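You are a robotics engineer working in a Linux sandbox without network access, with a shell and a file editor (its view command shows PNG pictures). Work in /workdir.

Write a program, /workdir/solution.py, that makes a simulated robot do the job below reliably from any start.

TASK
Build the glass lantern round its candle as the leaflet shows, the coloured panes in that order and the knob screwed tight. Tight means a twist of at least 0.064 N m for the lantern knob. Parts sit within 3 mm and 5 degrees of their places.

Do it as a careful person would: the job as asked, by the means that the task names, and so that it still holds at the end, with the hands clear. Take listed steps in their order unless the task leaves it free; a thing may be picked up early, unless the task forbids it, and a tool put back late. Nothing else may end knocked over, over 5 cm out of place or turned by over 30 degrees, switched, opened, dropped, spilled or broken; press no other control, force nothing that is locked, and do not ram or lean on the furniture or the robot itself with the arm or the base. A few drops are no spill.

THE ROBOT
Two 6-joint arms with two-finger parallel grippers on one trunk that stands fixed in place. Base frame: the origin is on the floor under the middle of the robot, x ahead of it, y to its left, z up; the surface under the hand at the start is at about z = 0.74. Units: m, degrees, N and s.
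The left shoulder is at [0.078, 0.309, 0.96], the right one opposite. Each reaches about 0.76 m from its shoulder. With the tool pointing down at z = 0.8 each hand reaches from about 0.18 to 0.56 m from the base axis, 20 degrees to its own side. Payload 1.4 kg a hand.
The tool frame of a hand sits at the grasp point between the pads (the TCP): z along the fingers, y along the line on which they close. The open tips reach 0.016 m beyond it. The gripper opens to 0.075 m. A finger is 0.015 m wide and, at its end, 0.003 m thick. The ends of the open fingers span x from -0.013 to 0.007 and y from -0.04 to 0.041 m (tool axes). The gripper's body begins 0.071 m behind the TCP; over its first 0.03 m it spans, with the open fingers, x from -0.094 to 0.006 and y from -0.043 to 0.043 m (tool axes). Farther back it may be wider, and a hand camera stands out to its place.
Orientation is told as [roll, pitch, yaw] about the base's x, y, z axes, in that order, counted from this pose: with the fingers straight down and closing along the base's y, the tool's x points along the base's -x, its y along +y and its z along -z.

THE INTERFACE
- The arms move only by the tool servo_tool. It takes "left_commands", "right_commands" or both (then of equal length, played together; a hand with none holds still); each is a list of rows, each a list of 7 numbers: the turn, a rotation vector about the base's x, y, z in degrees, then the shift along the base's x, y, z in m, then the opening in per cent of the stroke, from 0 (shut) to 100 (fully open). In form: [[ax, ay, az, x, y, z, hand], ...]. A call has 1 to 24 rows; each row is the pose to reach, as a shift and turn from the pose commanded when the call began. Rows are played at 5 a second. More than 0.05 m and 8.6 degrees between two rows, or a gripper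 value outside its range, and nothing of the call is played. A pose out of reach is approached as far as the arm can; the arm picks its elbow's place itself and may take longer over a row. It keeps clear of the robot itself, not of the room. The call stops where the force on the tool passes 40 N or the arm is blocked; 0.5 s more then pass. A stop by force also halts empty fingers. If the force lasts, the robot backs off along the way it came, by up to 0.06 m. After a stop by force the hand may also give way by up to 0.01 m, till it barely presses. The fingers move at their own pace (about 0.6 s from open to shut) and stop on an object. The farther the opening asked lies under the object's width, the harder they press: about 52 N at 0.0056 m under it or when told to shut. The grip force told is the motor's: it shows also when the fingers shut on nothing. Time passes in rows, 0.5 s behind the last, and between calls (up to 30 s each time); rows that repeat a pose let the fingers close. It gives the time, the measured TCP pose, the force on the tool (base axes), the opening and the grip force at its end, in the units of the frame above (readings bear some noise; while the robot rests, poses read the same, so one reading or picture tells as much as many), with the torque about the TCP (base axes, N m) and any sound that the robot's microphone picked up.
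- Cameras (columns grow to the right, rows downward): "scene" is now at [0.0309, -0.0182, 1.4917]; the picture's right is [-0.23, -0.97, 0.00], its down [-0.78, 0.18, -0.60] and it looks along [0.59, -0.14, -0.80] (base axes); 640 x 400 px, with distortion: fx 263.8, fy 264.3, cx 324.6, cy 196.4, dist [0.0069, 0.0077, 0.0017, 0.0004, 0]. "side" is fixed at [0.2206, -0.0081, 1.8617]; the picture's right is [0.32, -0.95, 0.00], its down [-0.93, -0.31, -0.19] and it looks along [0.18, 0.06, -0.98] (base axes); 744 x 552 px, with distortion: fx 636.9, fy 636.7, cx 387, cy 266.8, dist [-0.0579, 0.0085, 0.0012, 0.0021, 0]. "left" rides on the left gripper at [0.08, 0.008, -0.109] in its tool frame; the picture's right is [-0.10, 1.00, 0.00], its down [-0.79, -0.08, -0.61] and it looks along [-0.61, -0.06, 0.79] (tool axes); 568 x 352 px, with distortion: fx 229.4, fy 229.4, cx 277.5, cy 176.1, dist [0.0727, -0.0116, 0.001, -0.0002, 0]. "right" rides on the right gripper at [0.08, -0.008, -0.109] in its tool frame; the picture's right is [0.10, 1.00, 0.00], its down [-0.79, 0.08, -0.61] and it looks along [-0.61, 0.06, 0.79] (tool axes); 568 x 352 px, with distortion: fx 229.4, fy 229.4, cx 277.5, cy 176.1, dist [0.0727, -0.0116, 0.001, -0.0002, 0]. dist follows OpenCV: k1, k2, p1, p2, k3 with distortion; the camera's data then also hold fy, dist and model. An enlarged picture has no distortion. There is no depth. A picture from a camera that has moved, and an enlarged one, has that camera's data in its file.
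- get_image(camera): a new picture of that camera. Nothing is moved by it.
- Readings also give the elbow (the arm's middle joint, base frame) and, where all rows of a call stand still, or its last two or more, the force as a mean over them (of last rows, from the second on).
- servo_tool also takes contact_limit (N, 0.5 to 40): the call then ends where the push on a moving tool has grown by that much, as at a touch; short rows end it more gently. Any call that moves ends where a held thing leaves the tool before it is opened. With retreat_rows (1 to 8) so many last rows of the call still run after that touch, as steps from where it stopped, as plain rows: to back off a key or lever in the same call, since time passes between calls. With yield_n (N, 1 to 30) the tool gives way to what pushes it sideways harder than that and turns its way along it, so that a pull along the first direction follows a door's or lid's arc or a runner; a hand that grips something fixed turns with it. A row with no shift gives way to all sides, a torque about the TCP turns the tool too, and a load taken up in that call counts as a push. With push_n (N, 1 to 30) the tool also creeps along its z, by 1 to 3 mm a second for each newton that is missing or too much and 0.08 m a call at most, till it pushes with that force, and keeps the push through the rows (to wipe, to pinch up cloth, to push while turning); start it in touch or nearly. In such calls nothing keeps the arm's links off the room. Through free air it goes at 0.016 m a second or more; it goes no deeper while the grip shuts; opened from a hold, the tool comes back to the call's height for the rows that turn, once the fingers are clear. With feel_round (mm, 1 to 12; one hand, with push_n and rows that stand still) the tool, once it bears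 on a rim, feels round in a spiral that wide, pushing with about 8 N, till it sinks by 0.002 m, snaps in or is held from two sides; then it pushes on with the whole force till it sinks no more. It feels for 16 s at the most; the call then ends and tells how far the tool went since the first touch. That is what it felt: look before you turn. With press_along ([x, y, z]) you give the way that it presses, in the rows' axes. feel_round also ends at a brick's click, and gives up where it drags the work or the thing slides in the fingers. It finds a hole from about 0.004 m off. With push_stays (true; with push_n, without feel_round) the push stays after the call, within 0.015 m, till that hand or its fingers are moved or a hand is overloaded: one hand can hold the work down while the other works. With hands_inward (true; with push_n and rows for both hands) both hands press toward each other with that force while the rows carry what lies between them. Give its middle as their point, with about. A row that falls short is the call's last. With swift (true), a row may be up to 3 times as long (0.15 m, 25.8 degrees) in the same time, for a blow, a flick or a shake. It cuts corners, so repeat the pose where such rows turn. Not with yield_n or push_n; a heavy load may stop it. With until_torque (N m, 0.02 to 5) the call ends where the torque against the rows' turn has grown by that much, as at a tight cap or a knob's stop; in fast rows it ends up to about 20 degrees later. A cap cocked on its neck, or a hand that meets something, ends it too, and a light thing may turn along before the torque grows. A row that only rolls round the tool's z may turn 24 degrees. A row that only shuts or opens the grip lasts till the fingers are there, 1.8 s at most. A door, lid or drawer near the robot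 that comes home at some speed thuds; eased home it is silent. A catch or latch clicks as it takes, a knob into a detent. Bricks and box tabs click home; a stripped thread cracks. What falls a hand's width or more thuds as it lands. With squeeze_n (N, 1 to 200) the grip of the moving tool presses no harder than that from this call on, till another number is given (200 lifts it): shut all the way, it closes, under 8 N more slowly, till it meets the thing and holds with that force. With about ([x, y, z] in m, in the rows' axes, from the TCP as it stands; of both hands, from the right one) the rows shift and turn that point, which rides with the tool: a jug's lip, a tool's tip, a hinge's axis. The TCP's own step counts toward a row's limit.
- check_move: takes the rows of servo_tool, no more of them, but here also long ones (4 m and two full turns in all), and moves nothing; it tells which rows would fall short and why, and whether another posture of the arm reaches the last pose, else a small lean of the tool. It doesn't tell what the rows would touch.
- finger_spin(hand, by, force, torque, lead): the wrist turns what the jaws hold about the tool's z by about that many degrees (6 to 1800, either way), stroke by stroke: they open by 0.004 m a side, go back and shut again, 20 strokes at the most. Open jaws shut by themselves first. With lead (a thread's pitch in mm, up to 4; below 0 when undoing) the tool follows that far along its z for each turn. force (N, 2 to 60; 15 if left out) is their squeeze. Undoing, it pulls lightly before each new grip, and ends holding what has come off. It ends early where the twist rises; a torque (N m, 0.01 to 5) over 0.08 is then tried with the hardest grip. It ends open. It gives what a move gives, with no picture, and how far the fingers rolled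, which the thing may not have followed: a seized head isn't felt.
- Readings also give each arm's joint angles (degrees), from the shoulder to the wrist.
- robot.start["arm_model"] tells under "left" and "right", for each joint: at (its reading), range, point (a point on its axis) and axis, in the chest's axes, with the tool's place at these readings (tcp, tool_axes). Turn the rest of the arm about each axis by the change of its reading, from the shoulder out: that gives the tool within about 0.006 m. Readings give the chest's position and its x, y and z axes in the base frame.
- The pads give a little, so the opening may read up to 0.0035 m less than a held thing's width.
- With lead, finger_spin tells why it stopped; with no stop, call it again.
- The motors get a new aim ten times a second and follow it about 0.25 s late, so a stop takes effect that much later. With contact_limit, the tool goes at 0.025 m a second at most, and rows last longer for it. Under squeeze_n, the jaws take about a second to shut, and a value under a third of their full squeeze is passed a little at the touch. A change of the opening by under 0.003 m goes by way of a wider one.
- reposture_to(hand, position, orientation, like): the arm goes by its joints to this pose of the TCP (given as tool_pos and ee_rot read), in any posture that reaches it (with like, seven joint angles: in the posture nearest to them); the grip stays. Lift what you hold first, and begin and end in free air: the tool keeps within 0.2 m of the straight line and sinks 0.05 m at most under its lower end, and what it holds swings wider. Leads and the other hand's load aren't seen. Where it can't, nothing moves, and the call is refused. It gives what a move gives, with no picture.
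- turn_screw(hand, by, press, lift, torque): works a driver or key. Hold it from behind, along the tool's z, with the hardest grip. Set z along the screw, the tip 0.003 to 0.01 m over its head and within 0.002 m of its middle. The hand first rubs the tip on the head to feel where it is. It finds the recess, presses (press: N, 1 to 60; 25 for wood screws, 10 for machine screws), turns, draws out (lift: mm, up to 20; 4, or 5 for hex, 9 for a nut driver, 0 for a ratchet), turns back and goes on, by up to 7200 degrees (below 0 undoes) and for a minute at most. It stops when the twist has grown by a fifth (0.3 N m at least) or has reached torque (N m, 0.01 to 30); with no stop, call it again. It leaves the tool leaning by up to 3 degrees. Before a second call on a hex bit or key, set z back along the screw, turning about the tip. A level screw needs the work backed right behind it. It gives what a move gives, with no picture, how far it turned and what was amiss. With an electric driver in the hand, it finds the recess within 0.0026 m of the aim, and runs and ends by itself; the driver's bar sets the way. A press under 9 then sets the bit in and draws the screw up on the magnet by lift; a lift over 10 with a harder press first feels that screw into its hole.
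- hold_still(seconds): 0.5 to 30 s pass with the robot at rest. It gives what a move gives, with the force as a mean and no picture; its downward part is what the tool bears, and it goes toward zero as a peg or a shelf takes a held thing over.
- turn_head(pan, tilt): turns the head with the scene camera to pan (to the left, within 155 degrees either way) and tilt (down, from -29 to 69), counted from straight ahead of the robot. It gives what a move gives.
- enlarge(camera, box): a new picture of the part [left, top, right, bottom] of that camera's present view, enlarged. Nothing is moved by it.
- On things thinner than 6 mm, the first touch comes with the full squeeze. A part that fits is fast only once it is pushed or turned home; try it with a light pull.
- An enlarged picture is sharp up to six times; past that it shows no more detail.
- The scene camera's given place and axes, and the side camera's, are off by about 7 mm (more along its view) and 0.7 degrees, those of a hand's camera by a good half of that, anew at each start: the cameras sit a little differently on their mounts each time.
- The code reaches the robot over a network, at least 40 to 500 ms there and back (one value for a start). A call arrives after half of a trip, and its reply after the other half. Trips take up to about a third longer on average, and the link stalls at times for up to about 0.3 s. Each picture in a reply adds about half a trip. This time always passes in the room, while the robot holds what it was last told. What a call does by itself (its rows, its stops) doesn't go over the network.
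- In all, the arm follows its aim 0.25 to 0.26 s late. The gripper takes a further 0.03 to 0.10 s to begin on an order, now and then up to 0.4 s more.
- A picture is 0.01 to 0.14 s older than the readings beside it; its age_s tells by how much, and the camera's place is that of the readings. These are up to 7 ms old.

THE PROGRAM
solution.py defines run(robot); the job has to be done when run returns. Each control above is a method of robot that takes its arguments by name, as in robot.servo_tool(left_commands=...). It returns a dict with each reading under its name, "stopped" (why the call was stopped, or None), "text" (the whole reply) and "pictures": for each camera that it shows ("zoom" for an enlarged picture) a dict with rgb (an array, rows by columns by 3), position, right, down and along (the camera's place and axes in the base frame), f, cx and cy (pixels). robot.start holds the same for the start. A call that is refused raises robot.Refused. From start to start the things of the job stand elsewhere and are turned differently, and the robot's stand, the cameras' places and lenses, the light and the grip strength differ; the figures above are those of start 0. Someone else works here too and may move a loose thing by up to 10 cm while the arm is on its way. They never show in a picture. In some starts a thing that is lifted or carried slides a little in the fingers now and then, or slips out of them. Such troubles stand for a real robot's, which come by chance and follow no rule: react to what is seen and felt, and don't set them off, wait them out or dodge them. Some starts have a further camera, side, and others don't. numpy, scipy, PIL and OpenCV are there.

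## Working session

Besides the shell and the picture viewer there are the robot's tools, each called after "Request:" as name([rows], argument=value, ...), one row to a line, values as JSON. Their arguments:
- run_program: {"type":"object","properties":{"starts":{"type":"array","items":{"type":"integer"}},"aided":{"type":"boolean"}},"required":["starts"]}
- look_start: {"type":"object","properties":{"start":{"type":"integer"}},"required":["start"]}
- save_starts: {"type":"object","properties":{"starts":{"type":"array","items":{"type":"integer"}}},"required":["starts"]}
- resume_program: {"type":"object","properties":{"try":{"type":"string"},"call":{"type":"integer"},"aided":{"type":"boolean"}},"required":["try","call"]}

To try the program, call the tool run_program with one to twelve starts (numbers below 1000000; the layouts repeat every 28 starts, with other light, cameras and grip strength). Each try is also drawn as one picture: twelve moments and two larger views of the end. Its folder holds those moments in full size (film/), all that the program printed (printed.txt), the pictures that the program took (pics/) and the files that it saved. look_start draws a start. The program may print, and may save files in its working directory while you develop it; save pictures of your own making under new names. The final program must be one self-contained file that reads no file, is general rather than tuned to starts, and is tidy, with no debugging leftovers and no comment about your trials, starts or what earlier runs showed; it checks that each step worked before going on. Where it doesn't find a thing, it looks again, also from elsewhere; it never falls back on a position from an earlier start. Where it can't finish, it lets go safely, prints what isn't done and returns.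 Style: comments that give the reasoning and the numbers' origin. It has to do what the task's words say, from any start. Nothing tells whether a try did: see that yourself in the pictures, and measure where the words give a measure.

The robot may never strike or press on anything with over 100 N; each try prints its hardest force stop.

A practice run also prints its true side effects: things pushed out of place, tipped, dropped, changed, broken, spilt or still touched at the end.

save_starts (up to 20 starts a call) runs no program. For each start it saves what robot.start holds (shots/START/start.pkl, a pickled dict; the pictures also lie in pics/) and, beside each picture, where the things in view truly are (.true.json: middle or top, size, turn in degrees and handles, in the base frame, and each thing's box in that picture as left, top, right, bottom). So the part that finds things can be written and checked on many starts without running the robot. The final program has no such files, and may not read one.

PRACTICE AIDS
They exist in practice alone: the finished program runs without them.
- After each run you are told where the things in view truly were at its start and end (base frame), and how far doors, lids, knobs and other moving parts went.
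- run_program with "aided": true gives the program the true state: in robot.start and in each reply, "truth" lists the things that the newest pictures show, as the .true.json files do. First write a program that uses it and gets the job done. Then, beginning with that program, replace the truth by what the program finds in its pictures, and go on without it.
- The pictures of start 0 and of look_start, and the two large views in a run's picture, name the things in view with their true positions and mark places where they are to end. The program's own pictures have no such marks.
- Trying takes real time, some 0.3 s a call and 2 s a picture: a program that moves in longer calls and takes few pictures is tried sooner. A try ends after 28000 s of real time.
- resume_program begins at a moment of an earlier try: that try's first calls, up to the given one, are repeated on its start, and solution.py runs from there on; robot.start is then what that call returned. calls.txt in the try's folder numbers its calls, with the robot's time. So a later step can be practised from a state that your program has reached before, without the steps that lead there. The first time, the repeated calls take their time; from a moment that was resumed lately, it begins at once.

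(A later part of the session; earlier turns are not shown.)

Request:
run_program(starts=[5,9,15,152,169,171,172,174,175,177])

```text
start 5: the program ran to its end; ended at 1177 s after 745 calls; force stops 0; side effects: none; picture: runs/037_start5/film.png
truly, at the start (base frame, m): lantern base middle [0.419, -0.072, 0.753], turned -166.0 degrees; grooved post middle [0.343, 0.259, 0.824], turned -105.0 degrees; grooved post middle [0.329, 0.207, 0.824], turned -105.0 degrees; grooved post middle [0.315, 0.155, 0.824], turned -105.0 degrees; grooved post middle [0.301, 0.103, 0.824], turned -105.0 degrees; red glass pane middle [0.475, 0.12, 0.809], turned -15.0 degrees; yellow glass pane middle [0.495, 0.197, 0.809], turned -15.0 degrees; green glass pane middle [0.464, 0.079, 0.809], turned -15.0 degrees; blue glass pane middle [0.485, 0.156, 0.809], turned -15.0 degrees; brass candle cup middle [0.264, -0.23, 0.756], turned 85.0 degrees; cream pillar candle middle [0.407, -0.257, 0.778], turned -24.0 degrees; lantern roof middle [0.537, -0.308, 0.776], turned -11.0 degrees; lantern knob middle [0.34, -0.281, 0.754], turned 9.0 degrees; red centring cap middle [0.424, 0.6, 0.747], turned -90.0 degrees; post holder middle [0.322, 0.181, 0.752], turned -105.0 degrees; green centring cap middle [0.504, 0.6, 0.747], turned -90.0 degrees
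truly, at the end (base frame, m): lantern base middle [0.37, -0.032, 0.753], turned 177.0 degrees; grooved post middle [0.343, 0.259, 0.824], turned -105.0 degrees; grooved post middle [0.329, 0.207, 0.824], turned -105.0 degrees; grooved post middle [0.315, 0.155, 0.824], turned -105.0 degrees; grooved post middle [0.301, 0.103, 0.824], turned -105.0 degrees; red glass pane middle [0.475, 0.12, 0.809], turned -15.0 degrees; yellow glass pane middle [0.495, 0.197, 0.809], turned -15.0 degrees; green glass pane middle [0.464, 0.079, 0.809], turned -15.0 degrees; blue glass pane middle [0.485, 0.156, 0.809], turned -15.0 degrees; brass candle cup middle [0.37, -0.032, 0.766], turned 64.0 degrees; cream pillar candle middle [0.419, -0.258, 0.778], turned -25.0 degrees; lantern roof middle [0.537, -0.308, 0.776], turned -10.0 degrees; lantern knob middle [0.345, -0.302, 0.754], turned 101.0 degrees; pane holder middle [0.48, 0.138, 0.754], turned -105.0 degrees; post holder middle [0.322, 0.181, 0.752], turned -105.0 degrees; leaflet middle [0.688, 0.012, 0.873], turned -88.0 degrees
At the cup: the right arm TEST DROP.
At the cup: the right arm TEST DROP.
At the cup: the knob is held so that its place is out of reach.
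At the cup: the right arm TEST DROP.
At the cup: the right arm TEST DROP.
At the cup: the right arm TEST DROP.
At the cup: the knob is not to be seen.
CRASH .py", line 2260, in persist
    self.fit_part(part)
    ~~~~~~~~~~~~~^^^^^^
  File "solution.py", line 2464, in fp_
    if not any(DROPS.values()): raise SystemError('test done at '+part.name)
                                ^^^^^^^^^^^^^^^^^^^^^^^^^^^^^^^^^^^^^^^^^^^^
SystemError: test done at cup

start 9: the program ran to its end; ended at 405 s after 278 calls; force stops 0; side effects: none; picture: runs/037_start9/film.png
truly, at the start (base frame, m): lantern base middle [0.539, -0.095, 0.753], turned 155.0 degrees; grooved post middle [0.31, 0.174, 0.824], turned -79.0 degrees; grooved post middle [0.32, 0.121, 0.824], turned -79.0 degrees; grooved post middle [0.33, 0.067, 0.824], turned -79.0 degrees; grooved post middle [0.339, 0.014, 0.824], turned -79.0 degrees; red glass pane middle [0.499, 0.133, 0.809], turned 31.0 degrees; yellow glass pane middle [0.458, 0.201, 0.809], turned 31.0 degrees; green glass pane middle [0.52, 0.097, 0.809], turned 31.0 degrees; blue glass pane middle [0.479, 0.165, 0.809], turned 31.0 degrees; brass candle cup middle [0.377, -0.102, 0.756], turned -173.0 degrees; cream pillar candle middle [0.302, -0.373, 0.778], turned -60.0 degrees; lantern roof middle [0.524, -0.361, 0.776], turned -102.0 degrees; lantern knob middle [0.326, -0.213, 0.754], turned 81.0 degrees; red centring cap middle [0.474, 0.55, 0.747], turned -90.0 degrees; post holder middle [0.325, 0.094, 0.752], turned -79.0 degrees; blue centring cap middle [0.474, 0.635, 0.747], turned -90.0 degrees
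truly, at the end (base frame, m): lantern base middle [0.376, -0.162, 0.753], turned 167.0 degrees; grooved post middle [0.31, 0.174, 0.824], turned -79.0 degrees; grooved post middle [0.32, 0.121, 0.824], turned -79.0 degrees; grooved post middle [0.33, 0.067, 0.824], turned -79.0 degrees; grooved post middle [0.339, 0.014, 0.824], turned -79.0 degrees; red glass pane middle [0.499, 0.133, 0.809], turned 31.0 degrees; yellow glass pane middle [0.458, 0.201, 0.809], turned 31.0 degrees; green glass pane middle [0.52, 0.097, 0.809], turned 31.0 degrees; blue glass pane middle [0.479, 0.165, 0.809], turned 31.0 degrees; brass candle cup middle [0.375, -0.163, 0.766], turned 157.0 degrees; cream pillar candle middle [0.302, -0.373, 0.778], turned -60.0 degrees; lantern roof middle [0.524, -0.361, 0.776], turned -102.0 degrees; lantern knob middle [0.388, -0.283, 0.754], turned 90.0 degrees; post holder middle [0.325, 0.094, 0.752], turned -79.0 degrees; pane holder middle [0.489, 0.149, 0.754], turned -59.0 degrees; red centring cap middle [0.474, 0.55, 0.747], turned -90.0 degrees
At the cup: the right arm TEST DROP.
At the cup: the right arm TEST DROP.
At the cup: the right arm TEST DROP.
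At the cup: the right arm TEST DROP.
At the cup: the right arm TEST DROP.
At the cup: the cup is not where it was.
CRASH .py", line 2260, in persist
    self.fit_part(part)
    ~~~~~~~~~~~~~^^^^^^
  File "solution.py", line 2464, in fp_
    if not any(DROPS.values()): raise SystemError('test done at '+part.name)
                                ^^^^^^^^^^^^^^^^^^^^^^^^^^^^^^^^^^^^^^^^^^^^
SystemError: test done at cup

start 15: the program ran to its end; ended at 1545 s after 851 calls; force stops 0; side effects: none; picture: runs/037_start15/film.png
truly, at the start (base frame, m): lantern base middle [0.47, 0.117, 0.753], turned -120.0 degrees; grooved post middle [0.309, 0.41, 0.824], turned -87.0 degrees; grooved post middle [0.312, 0.356, 0.824], turned -87.0 degrees; grooved post middle [0.314, 0.302, 0.824], turned -87.0 degrees; grooved post middle [0.317, 0.248, 0.824], turned -87.0 degrees; red glass pane middle [0.48, 0.318, 0.809], turned 2.0 degrees; yellow glass pane middle [0.477, 0.398, 0.809], turned 2.0 degrees; green glass pane middle [0.481, 0.276, 0.809], turned 2.0 degrees; blue glass pane middle [0.478, 0.356, 0.809], turned 2.0 degrees; brass candle cup middle [0.254, 0.019, 0.756], turned 176.0 degrees; cream pillar candle middle [0.303, 0.098, 0.778], turned 68.0 degrees; lantern roof middle [0.489, -0.103, 0.776], turned 105.0 degrees; lantern knob middle [0.309, -0.06, 0.754], turned 54.0 degrees; post holder middle [0.313, 0.329, 0.752], turned -87.0 degrees; pane holder middle [0.479, 0.337, 0.754], turned -88.0 degrees; pink face cloth middle [0.33, -0.389, 0.757], its own corners [[0.324, -0.298, 0.743], [0.292, -0.413, 0.743], [0.4, -0.417, 0.753], [0.422, -0.301, 0.743]], 42% lying open
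truly, at the end (base frame, m): lantern base middle [0.412, 0.125, 0.753], turned -154.0 degrees; grooved post middle [0.338, 0.15, 0.826], turned -154.0 degrees; grooved post middle [0.485, 0.099, 0.826], turned -154.0 degrees; grooved post middle [0.437, 0.198, 0.826], turned -64.0 degrees; grooved post middle [0.386, 0.051, 0.826], turned -154.0 degrees; red glass pane middle [0.462, 0.148, 0.827], turned -65.0 degrees; yellow glass pane middle [0.389, 0.175, 0.827], turned 25.0 degrees; green glass pane middle [0.363, 0.101, 0.827], turned -65.0 degrees; blue glass pane middle [0.436, 0.075, 0.827], turned 25.0 degrees; brass candle cup middle [0.411, 0.123, 0.766], turned -137.0 degrees; cream pillar candle middle [0.412, 0.124, 0.793], turned 126.0 degrees; lantern roof middle [0.412, 0.124, 0.928], turned 115.0 degrees; lantern knob middle [0.412, 0.124, 0.969], turned 145.0 degrees; purple votive candle middle [0.274, -0.54, 0.774], turned -90.0 degrees; purple votive candle middle [0.274, -0.615, 0.774], turned -90.0 degrees; pink face cloth middle [0.33, -0.389, 0.757], its own corners [[0.324, -0.298, 0.743], [0.292, -0.413, 0.743], [0.4, -0.417, 0.753], [0.422, -0.301, 0.743]], 42% lying open
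At the cup: the left arm TEST DROP.
At the candle: the left arm TEST DROP.
At the candle: the left arm TEST DROP.
At the candle: the candle is held so that its place is out of reach.
At the candle: the candle is held so that its place is out of reach.
At the candle: the left arm TEST DROP.
At the knob: the left arm stopped in row 19 (left hand): the held thing left the tool; the commanded pose is now the measured one.
At the knob: the fingers missed the knob.
The lantern is built and its knob is tight.

start 152: the program ran to its end; ended at 1629 s after 868 calls; force stops 0; side effects: none; picture: runs/037_start152/film.png
truly, at the start (base frame, m): lantern base middle [0.538, 0.148, 0.753], turned -81.0 degrees; grooved post middle [0.303, 0.34, 0.824], turned -93.0 degrees; grooved post middle [0.3, 0.286, 0.824], turned -93.0 degrees; grooved post middle [0.298, 0.233, 0.824], turned -93.0 degrees; grooved post middle [0.295, 0.179, 0.824], turned -93.0 degrees; red glass pane middle [0.474, 0.341, 0.809], turned 3.0 degrees; yellow glass pane middle [0.469, 0.42, 0.809], turned 3.0 degrees; green glass pane middle [0.476, 0.299, 0.809], turned 3.0 degrees; blue glass pane middle [0.472, 0.378, 0.809], turned 3.0 degrees; brass candle cup middle [0.336, -0.09, 0.756], turned 71.0 degrees; cream pillar candle middle [0.401, 0.018, 0.778], turned -80.0 degrees; lantern roof middle [0.56, -0.048, 0.776], turned -89.0 degrees; lantern knob middle [0.578, -0.164, 0.754], turned -174.0 degrees; post holder middle [0.299, 0.259, 0.752], turned -93.0 degrees; pane holder middle [0.473, 0.36, 0.754], turned -87.0 degrees; pink face cloth middle [0.38, -0.388, 0.757], its own corners [[0.374, -0.298, 0.743], [0.342, -0.413, 0.743], [0.45, -0.417,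 0.753], [0.472, -0.301, 0.743]], 42% lying open
truly, at the end (base frame, m): lantern base middle [0.434, 0.157, 0.753], turned -70.0 degrees; grooved post middle [0.505, 0.124, 0.826], turned -70.0 degrees; grooved post middle [0.402, 0.086, 0.826], turned -159.0 degrees; grooved post middle [0.467, 0.227, 0.826], turned -69.0 degrees; grooved post middle [0.363, 0.189, 0.826], turned -69.0 degrees; red glass pane middle [0.486, 0.176, 0.827], turned -70.0 degrees; yellow glass pane middle [0.415, 0.208, 0.827], turned 20.0 degrees; green glass pane middle [0.383, 0.137, 0.827], turned -70.0 degrees; blue glass pane middle [0.452, 0.105, 0.827], turned 20.0 degrees; brass candle cup middle [0.433, 0.157, 0.766], turned 35.0 degrees; cream pillar candle middle [0.434, 0.156, 0.793], turned -91.0 degrees; lantern roof middle [0.434, 0.157, 0.928], turned -70.0 degrees; lantern knob middle [0.434, 0.157, 0.969], turned 16.0 degrees; purple votive candle middle [0.324, -0.54, 0.774], turned -90.0 degrees; purple votive candle middle [0.324, -0.615, 0.774], turned -90.0 degrees; pink face cloth middle [0.382, -0.387, 0.756], its own corners [[0.375, -0.298, 0.743], [0.342, -0.413, 0.743], [0.451, -0.417, 0.752], [0.478, -0.297, 0.743]], 43% lying open
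At the roof: the left arm TEST DROP.
At the knob: the left arm TEST DROP.
At the knob: the knob is not where it was.
The lantern is built and its knob is tight.

start 169: the program ran to its end; ended at 2465 s after 1525 calls; force stops 0; side effects: none; picture: runs/037_start169/film.png
truly, at the start (base frame, m): lantern base middle [0.423, -0.025, 0.753], turned 12.0 degrees; grooved post middle [0.386, 0.303, 0.824], turned -92.0 degrees; grooved post middle [0.384, 0.249, 0.824], turned -92.0 degrees; grooved post middle [0.382, 0.195, 0.824], turned -92.0 degrees; grooved post middle [0.38, 0.141, 0.824], turned -92.0 degrees; red glass pane middle [0.53, 0.206, 0.809], turned -11.0 degrees; yellow glass pane middle [0.546, 0.285, 0.809], turned -11.0 degrees; green glass pane middle [0.522, 0.165, 0.809], turned -11.0 degrees; blue glass pane middle [0.538, 0.243, 0.809], turned -11.0 degrees; brass candle cup middle [0.368, -0.228, 0.756], turned 92.0 degrees; cream pillar candle middle [0.567, 0.069, 0.778], turned 85.0 degrees; lantern roof middle [0.508, -0.274, 0.776], turned 23.0 degrees; lantern knob middle [0.371, -0.153, 0.754], turned -124.0 degrees; post holder middle [0.383, 0.222, 0.752], turned -92.0 degrees; red centring cap middle [0.524, 0.65, 0.747], turned -90.0 degrees; pane holder middle [0.534, 0.225, 0.754], turned -101.0 degrees
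truly, at the end (base frame, m): lantern base middle [0.389, 0.015, 0.753], turned 1.0 degrees; grooved post middle [0.444, -0.039, 0.826], turned -91.0 degrees; grooved post middle [0.443, 0.071, 0.826], turned -89.0 degrees; grooved post middle [0.333, 0.07, 0.826], turned -89.0 degrees; grooved post middle [0.334, -0.04, 0.826], turned -180.0 degrees; red glass pane middle [0.334, 0.014, 0.827], turned -89.0 degrees; yellow glass pane middle [0.389, -0.04, 0.827], turned 1.0 degrees; green glass pane middle [0.444, 0.016, 0.827], turned -89.0 degrees; blue glass pane middle [0.387, 0.07, 0.827], turned 1.0 degrees; brass candle cup middle [0.388, 0.016, 0.766], turned -80.0 degrees; cream pillar candle middle [0.388, 0.016, 0.793], turned 33.0 degrees; lantern roof middle [0.389, 0.016, 0.928], turned 1.0 degrees; lantern knob middle [0.432, -0.079, 0.753], turned -75.0 degrees; purple votive candle middle [0.374, -0.64, 0.774], turned -90.0 degrees; purple votive candle middle [0.374, -0.715, 0.774], turned -90.0 degrees; pink face cloth middle [0.43, -0.489, 0.757], its own corners [[0.424, -0.398, 0.743], [0.391, -0.513, 0.743], [0.5, -0.517, 0.753], [0.522, -0.401, 0.743]], 42% lying open
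At the cup: the right arm TEST DROP.
At the candle: something has been moved.
At the knob: the left arm TEST DROP.
At the knob: neither hand can take the knob to its place.
At the knob: neither hand can take the knob to its place.
At the knob: neither hand can take the knob to its place.
At the knob: neither hand can take the knob to its place.
At the knob: neither hand can take the knob to its place.
At the knob: neither hand can take the knob to its place.
At the knob: neither hand can take the knob to its place.
At the knob: neither hand can take the knob to its place.
At the knob: neither hand can take the knob to its place.
Giving up: the knob could not be fitted.
Not fitted: knob.

start 171: the program ran to its end; ended at 1849 s after 1034 calls; force stops 0; side effects: none; picture: runs/037_start171/film.png
truly, at the start (base frame, m): lantern base middle [0.4, -0.035, 0.753], turned -80.0 degrees; grooved post middle [0.309, 0.279, 0.824], turned -80.0 degrees; grooved post middle [0.319, 0.226, 0.824], turned -80.0 degrees; grooved post middle [0.328, 0.173, 0.824], turned -80.0 degrees; grooved post middle [0.338, 0.12, 0.824], turned -80.0 degrees; red glass pane middle [0.509, 0.189, 0.809], turned 38.0 degrees; yellow glass pane middle [0.46, 0.252, 0.809], turned 38.0 degrees; green glass pane middle [0.535, 0.156, 0.809], turned 38.0 degrees; blue glass pane middle [0.486, 0.218, 0.809], turned 38.0 degrees; brass candle cup middle [0.252, -0.06, 0.756], turned -13.0 degrees; cream pillar candle middle [0.257, 0.05, 0.778], turned -114.0 degrees; lantern roof middle [0.534, -0.22, 0.776], turned 92.0 degrees; lantern knob middle [0.401, -0.178, 0.754], turned -121.0 degrees; red centring cap middle [0.424, 0.65, 0.747], turned -90.0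 degrees; post holder middle [0.324, 0.199, 0.752], turned -80.0 degrees; green centring cap middle [0.504, 0.65, 0.747], turned -90.0 degrees
truly, at the end (base frame, m): lantern base middle [0.371, -0.008, 0.753], turned -85.0 degrees; grooved post middle [0.422, 0.051, 0.826], turned -85.0 degrees; grooved post middle [0.312, 0.042, 0.826], turned -176.0 degrees; grooved post middle [0.321, -0.067, 0.826], turned -175.0 degrees; grooved post middle [0.431, -0.058, 0.826], turned -175.0 degrees; red glass pane middle [0.427, -0.004, 0.827], turned -85.0 degrees; yellow glass pane middle [0.366, 0.046, 0.827], turned 5.0 degrees; green glass pane middle [0.316, -0.013, 0.827], turned -85.0 degrees; blue glass pane middle [0.376, -0.062, 0.827], turned 5.0 degrees; brass candle cup middle [0.371, -0.008, 0.766], turned 22.0 degrees; cream pillar candle middle [0.373, -0.008, 0.793], turned -74.0 degrees; lantern roof middle [0.372, -0.007, 0.928], turned 5.0 degrees; lantern knob middle [0.707, -0.285, 0.753], turned -116.0 degrees; purple votive candle middle [0.274, -0.64, 0.774], turned -90.0 degrees; pink face cloth middle [0.33, -0.489, 0.757], its own corners [[0.324, -0.398, 0.743], [0.292, -0.513, 0.743], [0.4, -0.517, 0.753], [0.422, -0.401, 0.743]], 42% lying open; purple votive candle middle [0.274, -0.715, 0.774], turned -90.0 degrees
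At the roof: the right arm TEST DROP.
At the knob: the right arm TEST DROP.
At the knob: neither hand can take the knob to its place.
At the knob: neither hand can take the knob to its place.
At the knob: neither hand can take the knob to its place.
At the knob: neither hand can take the knob to its place.
At the knob: neither hand can take the knob to its place.
At the knob: neither hand can take the knob to its place.
At the knob: neither hand can take the knob to its place.
At the knob: the knob is not to be seen.
At the knob: neither hand can take the knob to its place.
Giving up: the knob could not be fitted.
Not fitted: knob.

start 172: the program ran to its end; ended at 2907 s after 1689 calls; force stops 0; side effects: none; picture: runs/037_start172/film.png
truly, at the start (base frame, m): lantern base middle [0.484, 0.106, 0.753], turned -96.0 degrees; grooved post middle [0.332, 0.376, 0.824], turned -92.0 degrees; grooved post middle [0.331, 0.322, 0.824], turned -92.0 degrees; grooved post middle [0.329, 0.268, 0.824], turned -92.0 degrees; grooved post middle [0.327, 0.214, 0.824], turned -92.0 degrees; red glass pane middle [0.485, 0.277, 0.809], turned -5.0 degrees; yellow glass pane middle [0.492, 0.357, 0.809], turned -5.0 degrees; green glass pane middle [0.482, 0.235, 0.809], turned -5.0 degrees; blue glass pane middle [0.489, 0.315, 0.809], turned -5.0 degrees; brass candle cup middle [0.35, 0.145, 0.756], turned 173.0 degrees; cream pillar candle middle [0.325, -0.222, 0.778], turned -162.0 degrees; lantern roof middle [0.513, -0.113, 0.776], turned 19.0 degrees; lantern knob middle [0.319, -0.155, 0.754], turned -167.0 degrees; post holder middle [0.33, 0.295, 0.752], turned -92.0 degrees; pane holder middle [0.487, 0.296, 0.754], turned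 -95.0 degrees
truly, at the end (base frame, m): lantern base middle [0.4, 0.044, 0.753], turned -73.0 degrees; grooved post middle [0.436, 0.113, 0.826], turned -73.0 degrees; grooved post middle [0.469, 0.008, 0.826], turned -163.0 degrees; grooved post middle [0.331, 0.08, 0.826], turned -163.0 degrees; grooved post middle [0.364, -0.025, 0.826], turned -163.0 degrees; red glass pane middle [0.452, 0.06, 0.827], turned -73.0 degrees; yellow glass pane middle [0.383, 0.097, 0.827], turned 17.0 degrees; green glass pane middle [0.347, 0.028, 0.827], turned -73.0 degrees; blue glass pane middle [0.416, -0.009, 0.827], turned 18.0 degrees; brass candle cup middle [0.399, 0.045, 0.766], turned -120.0 degrees; cream pillar candle middle [0.4, 0.044, 0.793], turned 118.0 degrees; lantern roof middle [0.4, 0.045, 0.928], turned 17.0 degrees; lantern knob middle [0.404, -0.018, 0.917], turned -125.0 degrees; purple votive candle middle [0.324, -0.59, 0.774], turned -90.0 degrees; purple votive candle middle [0.324, -0.665, 0.774], turned -90.0 degrees; pink face cloth middle [0.38, -0.439, 0.757], its own corners [[0.374, -0.348, 0.743], [0.341, -0.463, 0.743], [0.45, -0.467, 0.753], [0.472, -0.351, 0.743]], 42% lying open
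At the candle: the right arm TEST DROP.
At the knob: the left arm TEST DROP.
At the knob: the knob is not to be seen.
At the knob: the knob is not to be seen.
At the knob: the knob is not to be seen.
At the knob: the knob is not to be seen.
At the knob: the knob is not to be seen.
At the knob: the knob is not to be seen.
At the knob: the knob is not to be seen.
At the knob: the knob is not to be seen.
At the knob: the knob is not to be seen.
Giving up: the knob could not be fitted.
Not fitted: knob.

start 174: the program ran to its end; ended at 1311 s after 729 calls; force stops 0; side effects: none; picture: runs/037_start174/film.png
truly, at the start (base frame, m): lantern base middle [0.445, 0.04, 0.753], turned 117.0 degrees; grooved post middle [0.374, 0.336, 0.824], turned -123.0 degrees; grooved post middle [0.345, 0.29, 0.824], turned -123.0 degrees; grooved post middle [0.315, 0.245, 0.824], turned -123.0 degrees; grooved post middle [0.285, 0.2, 0.824], turned -123.0 degrees; red glass pane middle [0.509, 0.244, 0.809], turned -3.0 degrees; yellow glass pane middle [0.513, 0.324, 0.809], turned -3.0 degrees; green glass pane middle [0.506, 0.202, 0.809], turned -3.0 degrees; blue glass pane middle [0.511, 0.282, 0.809], turned -3.0 degrees; brass candle cup middle [0.339, -0.153, 0.756], turned -6.0 degrees; cream pillar candle middle [0.287, 0.02, 0.778], turned 79.0 degrees; lantern roof middle [0.506, -0.188, 0.776], turned -49.0 degrees; lantern knob middle [0.278, -0.191, 0.754], turned 31.0 degrees; post holder middle [0.33, 0.268, 0.752], turned -123.0 degrees; red centring cap middle [0.424, 0.7, 0.747], turned -90.0 degrees; pink face cloth middle [0.33, -0.439, 0.757], its own corners [[0.324, -0.348, 0.743], [0.291, -0.463, 0.743], [0.4, -0.467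, 0.753], [0.422, -0.351, 0.743]], 42% lying open
truly, at the end (base frame, m): lantern base middle [0.36, 0.093, 0.753], turned 118.0 degrees; grooved post middle [0.337, 0.018, 0.826], turned -152.0 degrees; grooved post middle [0.286, 0.116, 0.826], turned -152.0 degrees; grooved post middle [0.434, 0.071, 0.826], turned -152.0 degrees; grooved post middle [0.382, 0.167, 0.826], turned -151.0 degrees; red glass pane middle [0.408, 0.12, 0.827], turned -62.0 degrees; yellow glass pane middle [0.334, 0.141, 0.827], turned 28.0 degrees; green glass pane middle [0.311, 0.067, 0.827], turned -62.0 degrees; blue glass pane middle [0.385, 0.044, 0.827], turned 29.0 degrees; brass candle cup middle [0.359, 0.094, 0.766], turned 76.0 degrees; cream pillar candle middle [0.359, 0.094, 0.793], turned 134.0 degrees; lantern roof middle [0.567, -0.044, 0.771], turned 131.0 degrees; lantern knob middle [0.278, -0.191, 0.754], turned 31.0 degrees; purple votive candle middle [0.274, -0.59, 0.774], turned -90.0 degrees; purple votive candle middle [0.274, -0.665, 0.774], turned -90.0 degrees; pink face cloth middle [0.33, -0.439, 0.757], its own corners [[0.324, -0.348, 0.743], [0.291, -0.463, 0.743], [0.4, -0.467, 0.753], [0.422, -0.351, 0.743]], 42% lying open
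At the cup: the cup is not where it was.
At the roof: the right arm TEST DROP.
At the roof: neither hand can take the roof to its place.
At the roof: neither hand can take the roof to its place.
At the roof: neither hand can take the roof to its place.
At the roof: neither hand can take the roof to its place.
At the roof: neither hand can take the roof to its place.
At the roof: neither hand can take the roof to its place.
At the roof: neither hand can take the roof to its place.
At the roof: neither hand can take the roof to its place.
At the roof: neither hand can take the roof to its place.
Giving up: the roof could not be fitted.
Not fitted: roof, knob.

start 175: the program ran to its end; ended at 1396 s after 787 calls; force stops 0; side effects: none; picture: runs/037_start175/film.png
truly, at the start (base frame, m): lantern base middle [0.523, 0.053, 0.753], turned -84.0 degrees; grooved post middle [0.351, 0.323, 0.824], turned -88.0 degrees; grooved post middle [0.353, 0.269, 0.824], turned -88.0 degrees; grooved post middle [0.355, 0.215, 0.824], turned -88.0 degrees; grooved post middle [0.357, 0.161, 0.824], turned -88.0 degrees; red glass pane middle [0.566, 0.243, 0.809], turned 11.0 degrees; yellow glass pane middle [0.551, 0.321, 0.809], turned 11.0 degrees; green glass pane middle [0.574, 0.201, 0.809], turned 11.0 degrees; blue glass pane middle [0.559, 0.28, 0.809], turned 11.0 degrees; brass candle cup middle [0.35, -0.034, 0.756], turned -161.0 degrees; cream pillar candle middle [0.286, -0.236, 0.778], turned -172.0 degrees; lantern roof middle [0.51, -0.187, 0.776], turned 179.0 degrees; lantern knob middle [0.375, -0.185, 0.754], turned 139.0 degrees; post holder middle [0.354, 0.242, 0.752], turned -88.0 degrees; red centring cap middle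 [0.474, 0.65, 0.747], turned -90.0 degrees; blue centring cap middle [0.474, 0.735, 0.747], turned -90.0 degrees
truly, at the end (base frame, m): lantern base middle [0.411, 0.063, 0.753], turned -72.0 degrees; grooved post middle [0.48, 0.027, 0.826], turned -162.0 degrees; grooved post middle [0.447, 0.132, 0.826], turned -72.0 degrees; grooved post middle [0.342, 0.099, 0.826], turned -73.0 degrees; grooved post middle [0.375, -0.006, 0.826], turned -163.0 degrees; red glass pane middle [0.359, 0.046, 0.827], turned -73.0 degrees; yellow glass pane middle [0.427, 0.01, 0.827], turned 17.0 degrees; green glass pane middle [0.464, 0.078, 0.827], turned -73.0 degrees; blue glass pane middle [0.395, 0.115, 0.827], turned 17.0 degrees; brass candle cup middle [0.411, 0.064, 0.766], turned -136.0 degrees; cream pillar candle middle [0.411, 0.065, 0.793], turned 173.0 degrees; lantern roof middle [0.411, 0.063, 0.927], turned -163.0 degrees; lantern knob middle [0.411, 0.063, 0.969], turned 179.0 degrees; purple votive candle middle [0.324, -0.64, 0.774], turned -90.0 degrees; pink face cloth middle [0.38, -0.489, 0.757], its own corners [[0.374, -0.398, 0.743], [0.341, -0.513, 0.743], [0.45, -0.517, 0.753], [0.472, -0.401, 0.743]], 42% lying open; purple votive candle middle [0.324, -0.715, 0.774], turned -90.0 degrees
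At the cup: the cup is not where it was.
At the roof: the right arm TEST DROP.
At the knob: the left arm TEST DROP.
The lantern is built and its knob is tight.

start 177: the program ran to its end; ended at 1528 s after 785 calls; force stops 0; side effects: none; picture: runs/037_start177/film.png
truly, at the start (base frame, m): lantern base middle [0.539, -0.095, 0.753], turned 155.0 degrees; grooved post middle [0.31, 0.174, 0.824], turned -79.0 degrees; grooved post middle [0.32, 0.12, 0.824], turned -79.0 degrees; grooved post middle [0.33, 0.067, 0.824], turned -79.0 degrees; grooved post middle [0.339, 0.014, 0.824], turned -79.0 degrees; red glass pane middle [0.499, 0.132, 0.809], turned 31.0 degrees; yellow glass pane middle [0.458, 0.201, 0.809], turned 31.0 degrees; green glass pane middle [0.52, 0.096, 0.809], turned 31.0 degrees; blue glass pane middle [0.479, 0.165, 0.809], turned 31.0 degrees; brass candle cup middle [0.377, -0.102, 0.756], turned -173.0 degrees; cream pillar candle middle [0.301, -0.373, 0.778], turned -60.0 degrees; lantern roof middle [0.523, -0.361, 0.776], turned -102.0 degrees; lantern knob middle [0.326, -0.213, 0.754], turned 81.0 degrees; red centring cap middle [0.474, 0.55, 0.747], turned -90.0 degrees; blue centring cap middle [0.474, 0.635, 0.747], turned -90.0 degrees; post holder middle [0.325, 0.094, 0.752], turned -79.0 degrees
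truly, at the end (base frame, m): lantern base middle [0.36, -0.096, 0.753], turned 97.0 degrees; grooved post middle [0.299, -0.049, 0.826], turned -82.0 degrees; grooved post middle [0.408, -0.035, 0.826], turned -83.0 degrees; grooved post middle [0.312, -0.158, 0.826], turned -83.0 degrees; grooved post middle [0.421, -0.144, 0.826], turned -83.0 degrees; red glass pane middle [0.354, -0.042, 0.827], turned 7.0 degrees; yellow glass pane middle [0.306, -0.103, 0.827], turned -83.0 degrees; green glass pane middle [0.367, -0.151, 0.827], turned 7.0 degrees; blue glass pane middle [0.415, -0.09, 0.827], turned -83.0 degrees; brass candle cup middle [0.359, -0.097, 0.766], turned -168.0 degrees; cream pillar candle middle [0.36, -0.097, 0.793], turned 44.0 degrees; lantern roof middle [0.36, -0.096, 0.928], turned -174.0 degrees; lantern knob middle [0.36, -0.096, 0.969], turned 87.0 degrees; pink face cloth middle [0.38, -0.589, 0.757], its own corners [[0.374, -0.498, 0.743], [0.341, -0.613, 0.743], [0.45, -0.617, 0.753], [0.472, -0.501, 0.743]], 42% lying open; purple votive candle middle [0.324, -0.74, 0.774], turned -90.0 degrees; red centring cap middle [0.474, 0.55, 0.747], turned -90.0 degrees
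At the roof: the right arm TEST DROP.
At the knob: the rows must be a list of 1 to 24 entries.
The lantern is built and its knob is tight.
```

```bash
cd /workdir; grep -E "CHECKPOINT|TROUBLE|ROBOT|> take" runs/037_start15/log.txt | cut -c1-170 | tail -14; n=$(grep "left the tool" runs/037_start15/log.txt | head -1 | cut -d' ' -f1); awk -v n=$n '$1>=n-16 && $1<=n+3' runs/037_start15/log.txt | cut -c1-230
```

```text
605 t980 CHECKPOINT fit_part knob
606 t980 > take left knob ease 0.84 tilt 35 pad [-0.  0. 16.] q [-55.  35.  30. -99.  -4.  -4.]
615 t1009 CHECKPOINT enter left knob
633 t1041 CHECKPOINT screw left knob
779 t1398    ROBOT servo_tool stopped in row 19 (left hand): the held thing left the tool; the commanded pose is now the measured one left joints allow a turn about the t
779 t1398 TROUBLE in screw left knob : the left arm stopped in row 19 (left hand): the held thing left the tool; the commanded pose is now the measured one
779 t1398 CHECKPOINT recover
791 t1423 CHECKPOINT fit_part knob
792 t1423 > take left knob ease 0.88 tilt 50 pad [ 0. -0. 16.] q [-25.  -6.  35. -77.  -4.  -3.]
799 t1438 TROUBLE in fit_part knob : the fingers missed the knob
799 t1438 CHECKPOINT recover
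810 t1463 CHECKPOINT fit_part knob
811 t1463 > take left knob ease 0.93 tilt 60 pad [ 0.  0. 16.] q [-38.  -6.  40. -86.  33.  23.]
818 t1478 CHECKPOINT screw left knob
763 t1363   move l [407 116 976] err [0.2 0.3 0.2] dq [ 0.12  0.23 -0.41  0.41 -0.13  0.14] w54.0 F [-1.2, 1.6, -1.4] Tz -0.01
764 t1363   look left base:None roof:0.97/401[0.1 0.1 -0.0 | 0.1 0.3 -0.4] knob:0.86/132[-0.1 0.1 -0.0 | 0.0 0.0 -0.3]
765 t1363   look scene base:1.00/34[0.0 -0.0 0.0 | 0.0 -0.0 -0.0] roof:0.89/511[0.0 -0.0 -0.1 | -0.3 0.0 0.0] knob:None
765 t1363   off [0.0 0.1 4.6 | 0.3 -0.3 0.2] tgt [0.0 0.1 4.6 | 0.3 -0.3 0.2] sd [0.29 0.28 3.63 0.15 0.15 0.11]
765 t1363   at [0.0 0.1 4.6 | 0.3 -0.3 0.2]
767 t1371   move l [406 122 975] err [-0.5 -2.5  1.8] dq [-0.66 -0.43  0.26 -0.55  1.    1.36] w26.7 F [-0.6, 0.9, -0.5] Tz 0.07
769 t1377   move l [407 115 975] err [-0.5 -1.4 -0. ] dq [-0.17 -0.23  0.32 -0.38 -0.09 -0.03] w53.8 F [-0.7, 0.6, 0.1] Tz -0.01
770 t1377   look left base:None roof:0.97/415[0.0 -0.0 -0.1 | -0.3 -0.2 -0.1] knob:0.86/130[-0.0 0.0 0.0 | 0.1 -0.0 -0.2]
771 t1377   look scene base:1.00/34[0.0 -0.0 0.0 | 0.0 0.0 -0.0] roof:0.89/503[0.0 -0.0 -0.0 | 0.0 0.4 0.0] knob:None
771 t1377   off [0.0 0.0 4.6 | 0.3 -0.4 -0.0] tgt [0.0 0.0 4.6 | 0.3 -0.4 -0.0] sd [0.29 0.28 3.64 0.16 0.15 0.11]
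771 t1377   at [0.0 0.0 4.6 | 0.3 -0.4 -0.0]
773 t1385   move l [408 123 975] err [ 1.3 -1.7  1.5] dq [-0.73 -0.24  0.11 -0.74  1.97  2.44] w27.4 F [-1.3, -0.6, -0.7] Tz 0.27
775 t1391   move l [406 116 975] err [-0.8  0.3 -0.5] dq [-0.06  0.19 -0.14  0.4   0.07  0.22] w54.2 F [-1.3, 0.1, -0.6] Tz 0.0
776 t1391   look left base:None roof:0.97/406[0.1 0.1 -0.6 | -0.7 1.4 -0.5] knob:0.79/131[-0.1 0.1 -0.0 | 0.1 -0.0 -0.1]
777 t1391   look scene base:1.00/33[-0.0 -0.0 0.0 | 0.0 -0.0 -0.0] roof:0.89/505[0.0 -0.0 -0.0 | 0.1 0.3 0.0] knob:None
777 t1391   off [-0.1 0.1 4.6 | 0.4 -0.4 -0.1] tgt [-0.1 0.1 4.6 | 0.4 -0.4 -0.1] sd [0.29 0.29 3.65 0.16 0.15 0.11]
777 t1391   at [-0.1 0.1 4.6 | 0.4 -0.4 -0.1]
779 t1398    ROBOT servo_tool stopped in row 19 (left hand): the held thing left the tool; the commanded pose is now the measured one left joints allow a turn about the tool's z of: [110.0, -130.0] / stopped in row 19 (left hand):
779 t1398   move l [393 133 973] err [-13.    6.8   0.1] dq [-2.05 -1.56  0.64  2.54  7.75 10.58] w0.0 F [-1.7, -0.5, 1.3] Tz 0.01
779 t1398 TROUBLE in screw left knob : the left arm stopped in row 19 (left hand): the held thing left the tool; the commanded pose is now the measured one
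779 t1398 CHECKPOINT recover
780 t1399   move l [393 133 973] err [0.  0.  0.1] dq [-0.    0.01 -0.03  0.03  0.02  0.05] w0.0 F [-2.2, 0.2, 1.0] Tz -0.03
782 t1403   move l [ 387  134 1024] err [ 4.3 -4.  -5.4] dq [-0.33  0.75  0.58 -1.69  0.11  0.21] w18.1 F [1.2, -0.4, -0.2] Tz -0.03
```

```bash
cd /workdir; awk '$1>=792 && $1<=800' runs/037_start15/log.txt | cut -c1-200; echo; awk '$1>=817' runs/037_start15/log.txt | grep -E "move|at \[" | cut -c1-160; echo; grep -B6 "held so" runs/037_start15/log.txt runs/037_start5/log.txt -h | cut -c1-200; grep -B22 "not to be seen" runs/037_start5/log.txt | grep -E "identify|search|seen" | cut -c1-200
```

```text
792 t1423   look scene base:1.00/81[-0.0 -0.0 -0.0 | -0.0 0.0 -0.0] pane_holder:0.98/116[0.0 0.0 0.0 | 0.0 -0.0 0.0] post_holder:0.99/124[-0.0 0.0 0.0 | 0.0 -0.0 0.0]
792 t1423 > take left knob ease 0.88 tilt 50 pad [ 0. -0. 16.] q [-25.  -6.  35. -77.  -4.  -3.]
793 t1428   move l [ 393  134 1029] err [0.4 2.8 3.2] dq [ 0.39 -0.23 -0.53  0.72  0.09  0.08] w46.0 F [0.5, -0.6, 0.5] Tz 0.02
794 t1428   look left base:None roof:0.83/227[-0.0 0.0 0.2 | 1.0 0.0 -0.0] JUMP-roof:0.92/228[0.3 0.0 0.9 | 1.2 -0.8 -0.7] knob:0.80/134[-0.1 0.0 0.0 | 0.5 1.2 0.2]
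794 t1428   off [0.1 -0.1 4.6 | -0.1 -0.8 -0.5] tgt [0.1 -0.1 4.6 | -0.1 -0.8 -0.5] sd [0.27 0.21 2.29 0.26 0.36 0.21]
795 t1431   move l [406 123 975] err [-0.  -0.6  3. ] dq [-0.09 -0.34 -0.17  0.12 -0.06 -0.34] w46.0 F [-0.2, -0.2, 0.8] Tz -0.03
796 t1431   look left base:None roof:0.92/352[-0.0 0.0 0.2 | 0.2 0.3 -0.2] knob:0.83/127[0.1 -0.0 0.0 | 0.2 0.6 0.3]
796 t1431   off [0.2 -0.1 4.6 | 0.1 -0.3 -0.2] tgt [0.2 -0.1 4.6 | 0.1 -0.3 -0.2] sd [0.23 0.18 2.29 0.15 0.21 0.08]
797 t1437   land .23456 [-0.3 0.3 0.2 | 2.6 0.2 1.8] trim [-0.3  0.2  0.4 -0.5 -0.1 -0.1]
798 t1437   look left base:None roof:0.90/399[-0.1 -0.0 0.0 | 0.2 -0.0 0.1] knob:0.86/126[0.0 0.0 0.0 | 0.1 0.2 0.1]
798 t1437   off [0.3 -0.0 4.6 | 0.1 -0.2 -0.0] tgt [0.3 -0.0 4.6 | 0.1 -0.2 -0.0] sd [0.21 0.17 2.29 0.12 0.18 0.06]
799 t1438 TROUBLE in fit_part knob : the fingers missed the knob
799 t1438 CHECKPOINT recover
800 t1440   move l [405 124 969] err [ 0.  -0.2  0.3] dq [ 0.   -0.07  0.07 -0.12 -0.06 -0.04] w32.2 F [-0.8, 0.1, 1.3] Tz 0.04

820 t1484   move l [409 125 969] err [-0.6 -2.  -0.5] dq [-0.6  -0.44  0.58 -1.04  0.99  1.34] w27.5 F [-0.4, -0.7, -0.3] Tz 0.14
823 t1492   move l [406 118 972] err [-0.8  2.1  0.3] dq [ 0.28 -0.77  0.82 -0.69 -0.4  -0.46] w54.4 F [-0.5, 1.1, -0.4] Tz -0.01
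825 t1492   at [0.0 -0.1 4.6 | 0.4 -0.5 0.3]
828 t1501   move l [409 121 976] err [ 0.4 -7.2  5.4] dq [-0.91 -0.37 -0.06 -1.45 -0.24  1.5 ] w25.6 F [-0.3, -2.1, 0.4] Tz 0.3
831 t1508   move l [405 117 971] err [-0.4  0.8 -0.9] dq [ 0.15 -0.05  0.13  0.04 -0.33  0.18] w54.0 F [-1.1, 1.5, 0.2] Tz 0.03
833 t1508   at [0.2 -0.1 4.6 | 0.5 -0.6 0.3]
836 t1517   move l [409 125 971] err [ 0.5 -3.6  0.8] dq [-0.74 -0.03 -0.15 -0.56  0.81  1.28] w27.1 F [-0.6, -1.4, 0.1] Tz 0.3
839 t1525   move l [405 118 972] err [ 0.1  0.4 -0.4] dq [ 0.05  0.19 -0.19  0.28 -0.03  0.08] w53.9 F [0.8, -0.2, -0.6] Tz -0.03
842 t1529   move l [403 118 971] err [-0.8 -3.1 -1.2] dq [-0.82  0.78 -0.7   0.74  1.09  0.62] w53.9 F [0.5, -1.1, -0.4] Tz -0.01
842 t1529   at [0.4 0.1 4.6 | 0.4 -0.5 0.2]
843 t1530   move l [403 118 971] err [ 0.1 -0.2 -0.2] dq [-0.    0.05  0.02 -0.09 -0.01  0.04] w53.9 F [0.0, 0.3, -0.1] Tz 0.02
845 t1534   move l [ 386  119 1013] err [ 0.4  1.8 -7.8] dq [ 0.38  0.48  0.93 -0.73 -0.44 -0.39] w46.1 F [0.9, 0.2, -0.5] Tz -0.03
848 t1536   move l [ 385  119 1013] err [-0.2 -0.4 -0.2] dq [ 0.01 -0.01  0.01  0.02 -0.2  -0.03] w46.1 F [0.1, -0.6, 0.0] Tz 0.01
850 t1540   move l [ 370  119 1056] err [ 1.2  0.7 -7.4] dq [ 0.31  0.52  0.85 -0.71 -0.31 -0.3 ] w46.1 F [-0.2, 0.9, -0.9] Tz -0.04
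851 t1545   move l [ 194  532 1065] err [ 1.3 -0.8 -2.9] dq [-0.45 -0.02  0.65 -0.42  0.29  0.19] w46.1 F [1.6, -0.1, -0.7] Tz 0.01

150 t239   look left candle:0.78/100[0.0 0.0 0.0 | -0.0 -0.0 0.0]
152 t243   pursue l [432 167 812] err [ -4.4   1.7 -14.9] [ 0.7  1.7 -0. ] F [-0.1, -0.3, -1.1] [0.0, -0.04, -0.02]
153 t245   pursue l [436 165 828] err [0.1 0.2 0.4] [ 0.2  0.  -0. ] F [0.4, -0.4, -1.6] [-0.01, -0.01, 0.02]
153 t245 > put_down left candle
154 t245   look scene candle:0.81/75[0.5 0.4 0.0 | 0.3 -0.9 0.5] JUMP-candle:0.95/76[2.5 -1.7 0.0 | 0.6 -0.4 -0.1]
155 t245   look left candle:0.82/87[0.1 0.0 0.0 | -0.8 -0.4 -0.4] JUMP-candle:0.96/82[0.7 0.6 -0.0 | -1.1 0.2 -0.1]
155 t245 TROUBLE in put_down left candle : the candle is held so that its place is out of reach
--
159 t245 CHECKPOINT fit_part candle
160 t245   look scene base:1.00/111[0.0 0.0 -0.0 | -0.0 0.0 -0.0] pane_holder:0.96/28[0.0 -0.0 0.0 | -0.0 0.0 -0.0] post_holder:0.97/30[0.0 0.0 -0.0 | -0.0 -0.0 -0.0] roof:0.95/326[-0.0 -0.0 -0.0 | -0
161 t245   look scene knob:0.78/134[-0.0 0.0 0.0 | -0.0 -0.0 0.0]
161 t245 CHECKPOINT enter left candle
162 t245   look scene candle:0.92/76[0.1 -0.3 0.0 | 0.2 -0.5 -0.4]
163 t245   look left candle:0.94/90[-0.0 0.1 0.0 | -0.0 0.1 0.1]
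163 t245 TROUBLE in enter left candle : the candle is held so that its place is out of reach
--
306 t492   look right knob:0.90/202[0.1 0.1 -0.0 | -0.2 0.3 0.4]
308 t496   pursue r [ 349 -273  779] err [ -1.2   9.3 -19.5] [ 3.6  0.7 -0.2] F [1.5, 0.1, -0.8] [-0.03, 0.01, 0.03]
309 t498   pursue r [ 349 -280  797] err [-1.5  2.9 -1.8] [ 1.2  0.4 -0.3] F [-0.1, -0.7, -0.6] [0.01, 0.0, 0.04]
309 t498 > put_down right knob
310 t498   look scene knob:None
311 t498   look right knob:0.77/162[0.8 3.7 0.0 | 0.4 -3.0 -1.7]
311 t498 TROUBLE in put_down right knob : the knob is held so that its place is out of reach
465 t734   identify left knob 0.63  ['0.61/109', '0.59/108', '0.53/109'] False []
477 t734   identify left knob 0.5 fallen ['0.54/164', '0.53/133', '0.47/124', '0.48/113'] False []
485 t757   identify right knob 0.63  ['0.48/128', '0.47/116'] False []
497 t757   identify right knob 0.5 fallen ['0.66/187', '0.56/216', '0.59/120', '0.55/165'] True [315.  91. 779.] [ 0.93 -0.27 -0.26] []
500 t775   identify left knob 0.63 fallen ['0.41/64', '0.34/67', '0.37/19'] False []
509 t794   identify right knob 0.63  ['0.54/85', '0.18/164', '0.17/162'] False []
521 t794   identify right knob 0.5 fallen ['0.41/220', '0.45/126', '0.42/161', '0.53/78'] False []
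526 t808   identify scene knob 0.63  ['0.65/84'] False []
538 t808   identify scene knob 0.5 fallen ['0.74/156', '0.67/192', '0.64/194', '0.61/224'] True [294. 176. 778.] [ 0.91 -0.31  0.26] []
540 t830   identify left knob 0.63 fallen ['0.50/223', '0.45/221', '0.43/205', '0.40/218'] False []
541 t836 TROUBLE in search knob : the knob is not to be seen
```

```bash
cd /workdir; grep -E "CHECKPOINT|TROUBLE|ROBOT|> take|identify" runs/037_start172/log.txt | grep -A14 "left arm TEST" | cut -c1-170; ls runs/037_start172/film | tail -5; python3 - <<'EOF'
import cv2
im=cv2.imread('/workdir/runs/037_start172/film.png')[600:,:640]; b=cv2.imread('/workdir/runs/037_start174/film.png')[600:,:640]
import numpy as np; cv2.imwrite('/tmp/v.png',np.hstack([im,b]))
EOF
```

```text
588 t1169 TROUBLE in enter left knob : the left arm TEST DROP
588 t1169 CHECKPOINT recover
595 t1172   identify scene knob 0.63  [] False []
600 t1183   identify scene knob 0.63  ['0.00/134'] False []
605 t1183   identify scene knob 0.63  ['0.59/46', '0.27/121', '0.23/93'] False []
617 t1183   identify scene knob 0.5 fallen ['0.71/212', '0.69/192', '0.66/198', '0.64/194'] True [444. 208. 840.] [-0.08 -0.93 -0.36] []
619 t1207   identify left knob 0.63 fallen ['0.76/127', '0.66/108', '0.61/82', '0.56/87'] False []
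626 t1222   identify left knob 0.63  ['0.14/162'] False []
638 t1222   identify left knob 0.5 fallen ['0.54/205', '0.53/200', '0.40/212', '0.39/216'] False []
645 t1252   identify left knob 0.63  ['0.65/55', '0.48/50', '0.19/160'] False []
657 t1252   identify left knob 0.5 fallen ['0.43/206', '0.44/146', '0.41/152', '0.37/205'] False []
664 t1283   identify right knob 0.63  [] False []
676 t1283   identify right knob 0.5 fallen ['0.62/133', '0.59/137', '0.62/104', '0.59/93'] False []
683 t1309   identify right knob 0.63  [] False []
695 t1309   identify right knob 0.5 fallen ['0.54/157', '0.50/160', '0.47/212', '0.46/215'] False []
07_1235s.png
08_1530s.png
09_1886s.png
10_2584s.png
11_2907s.png
```

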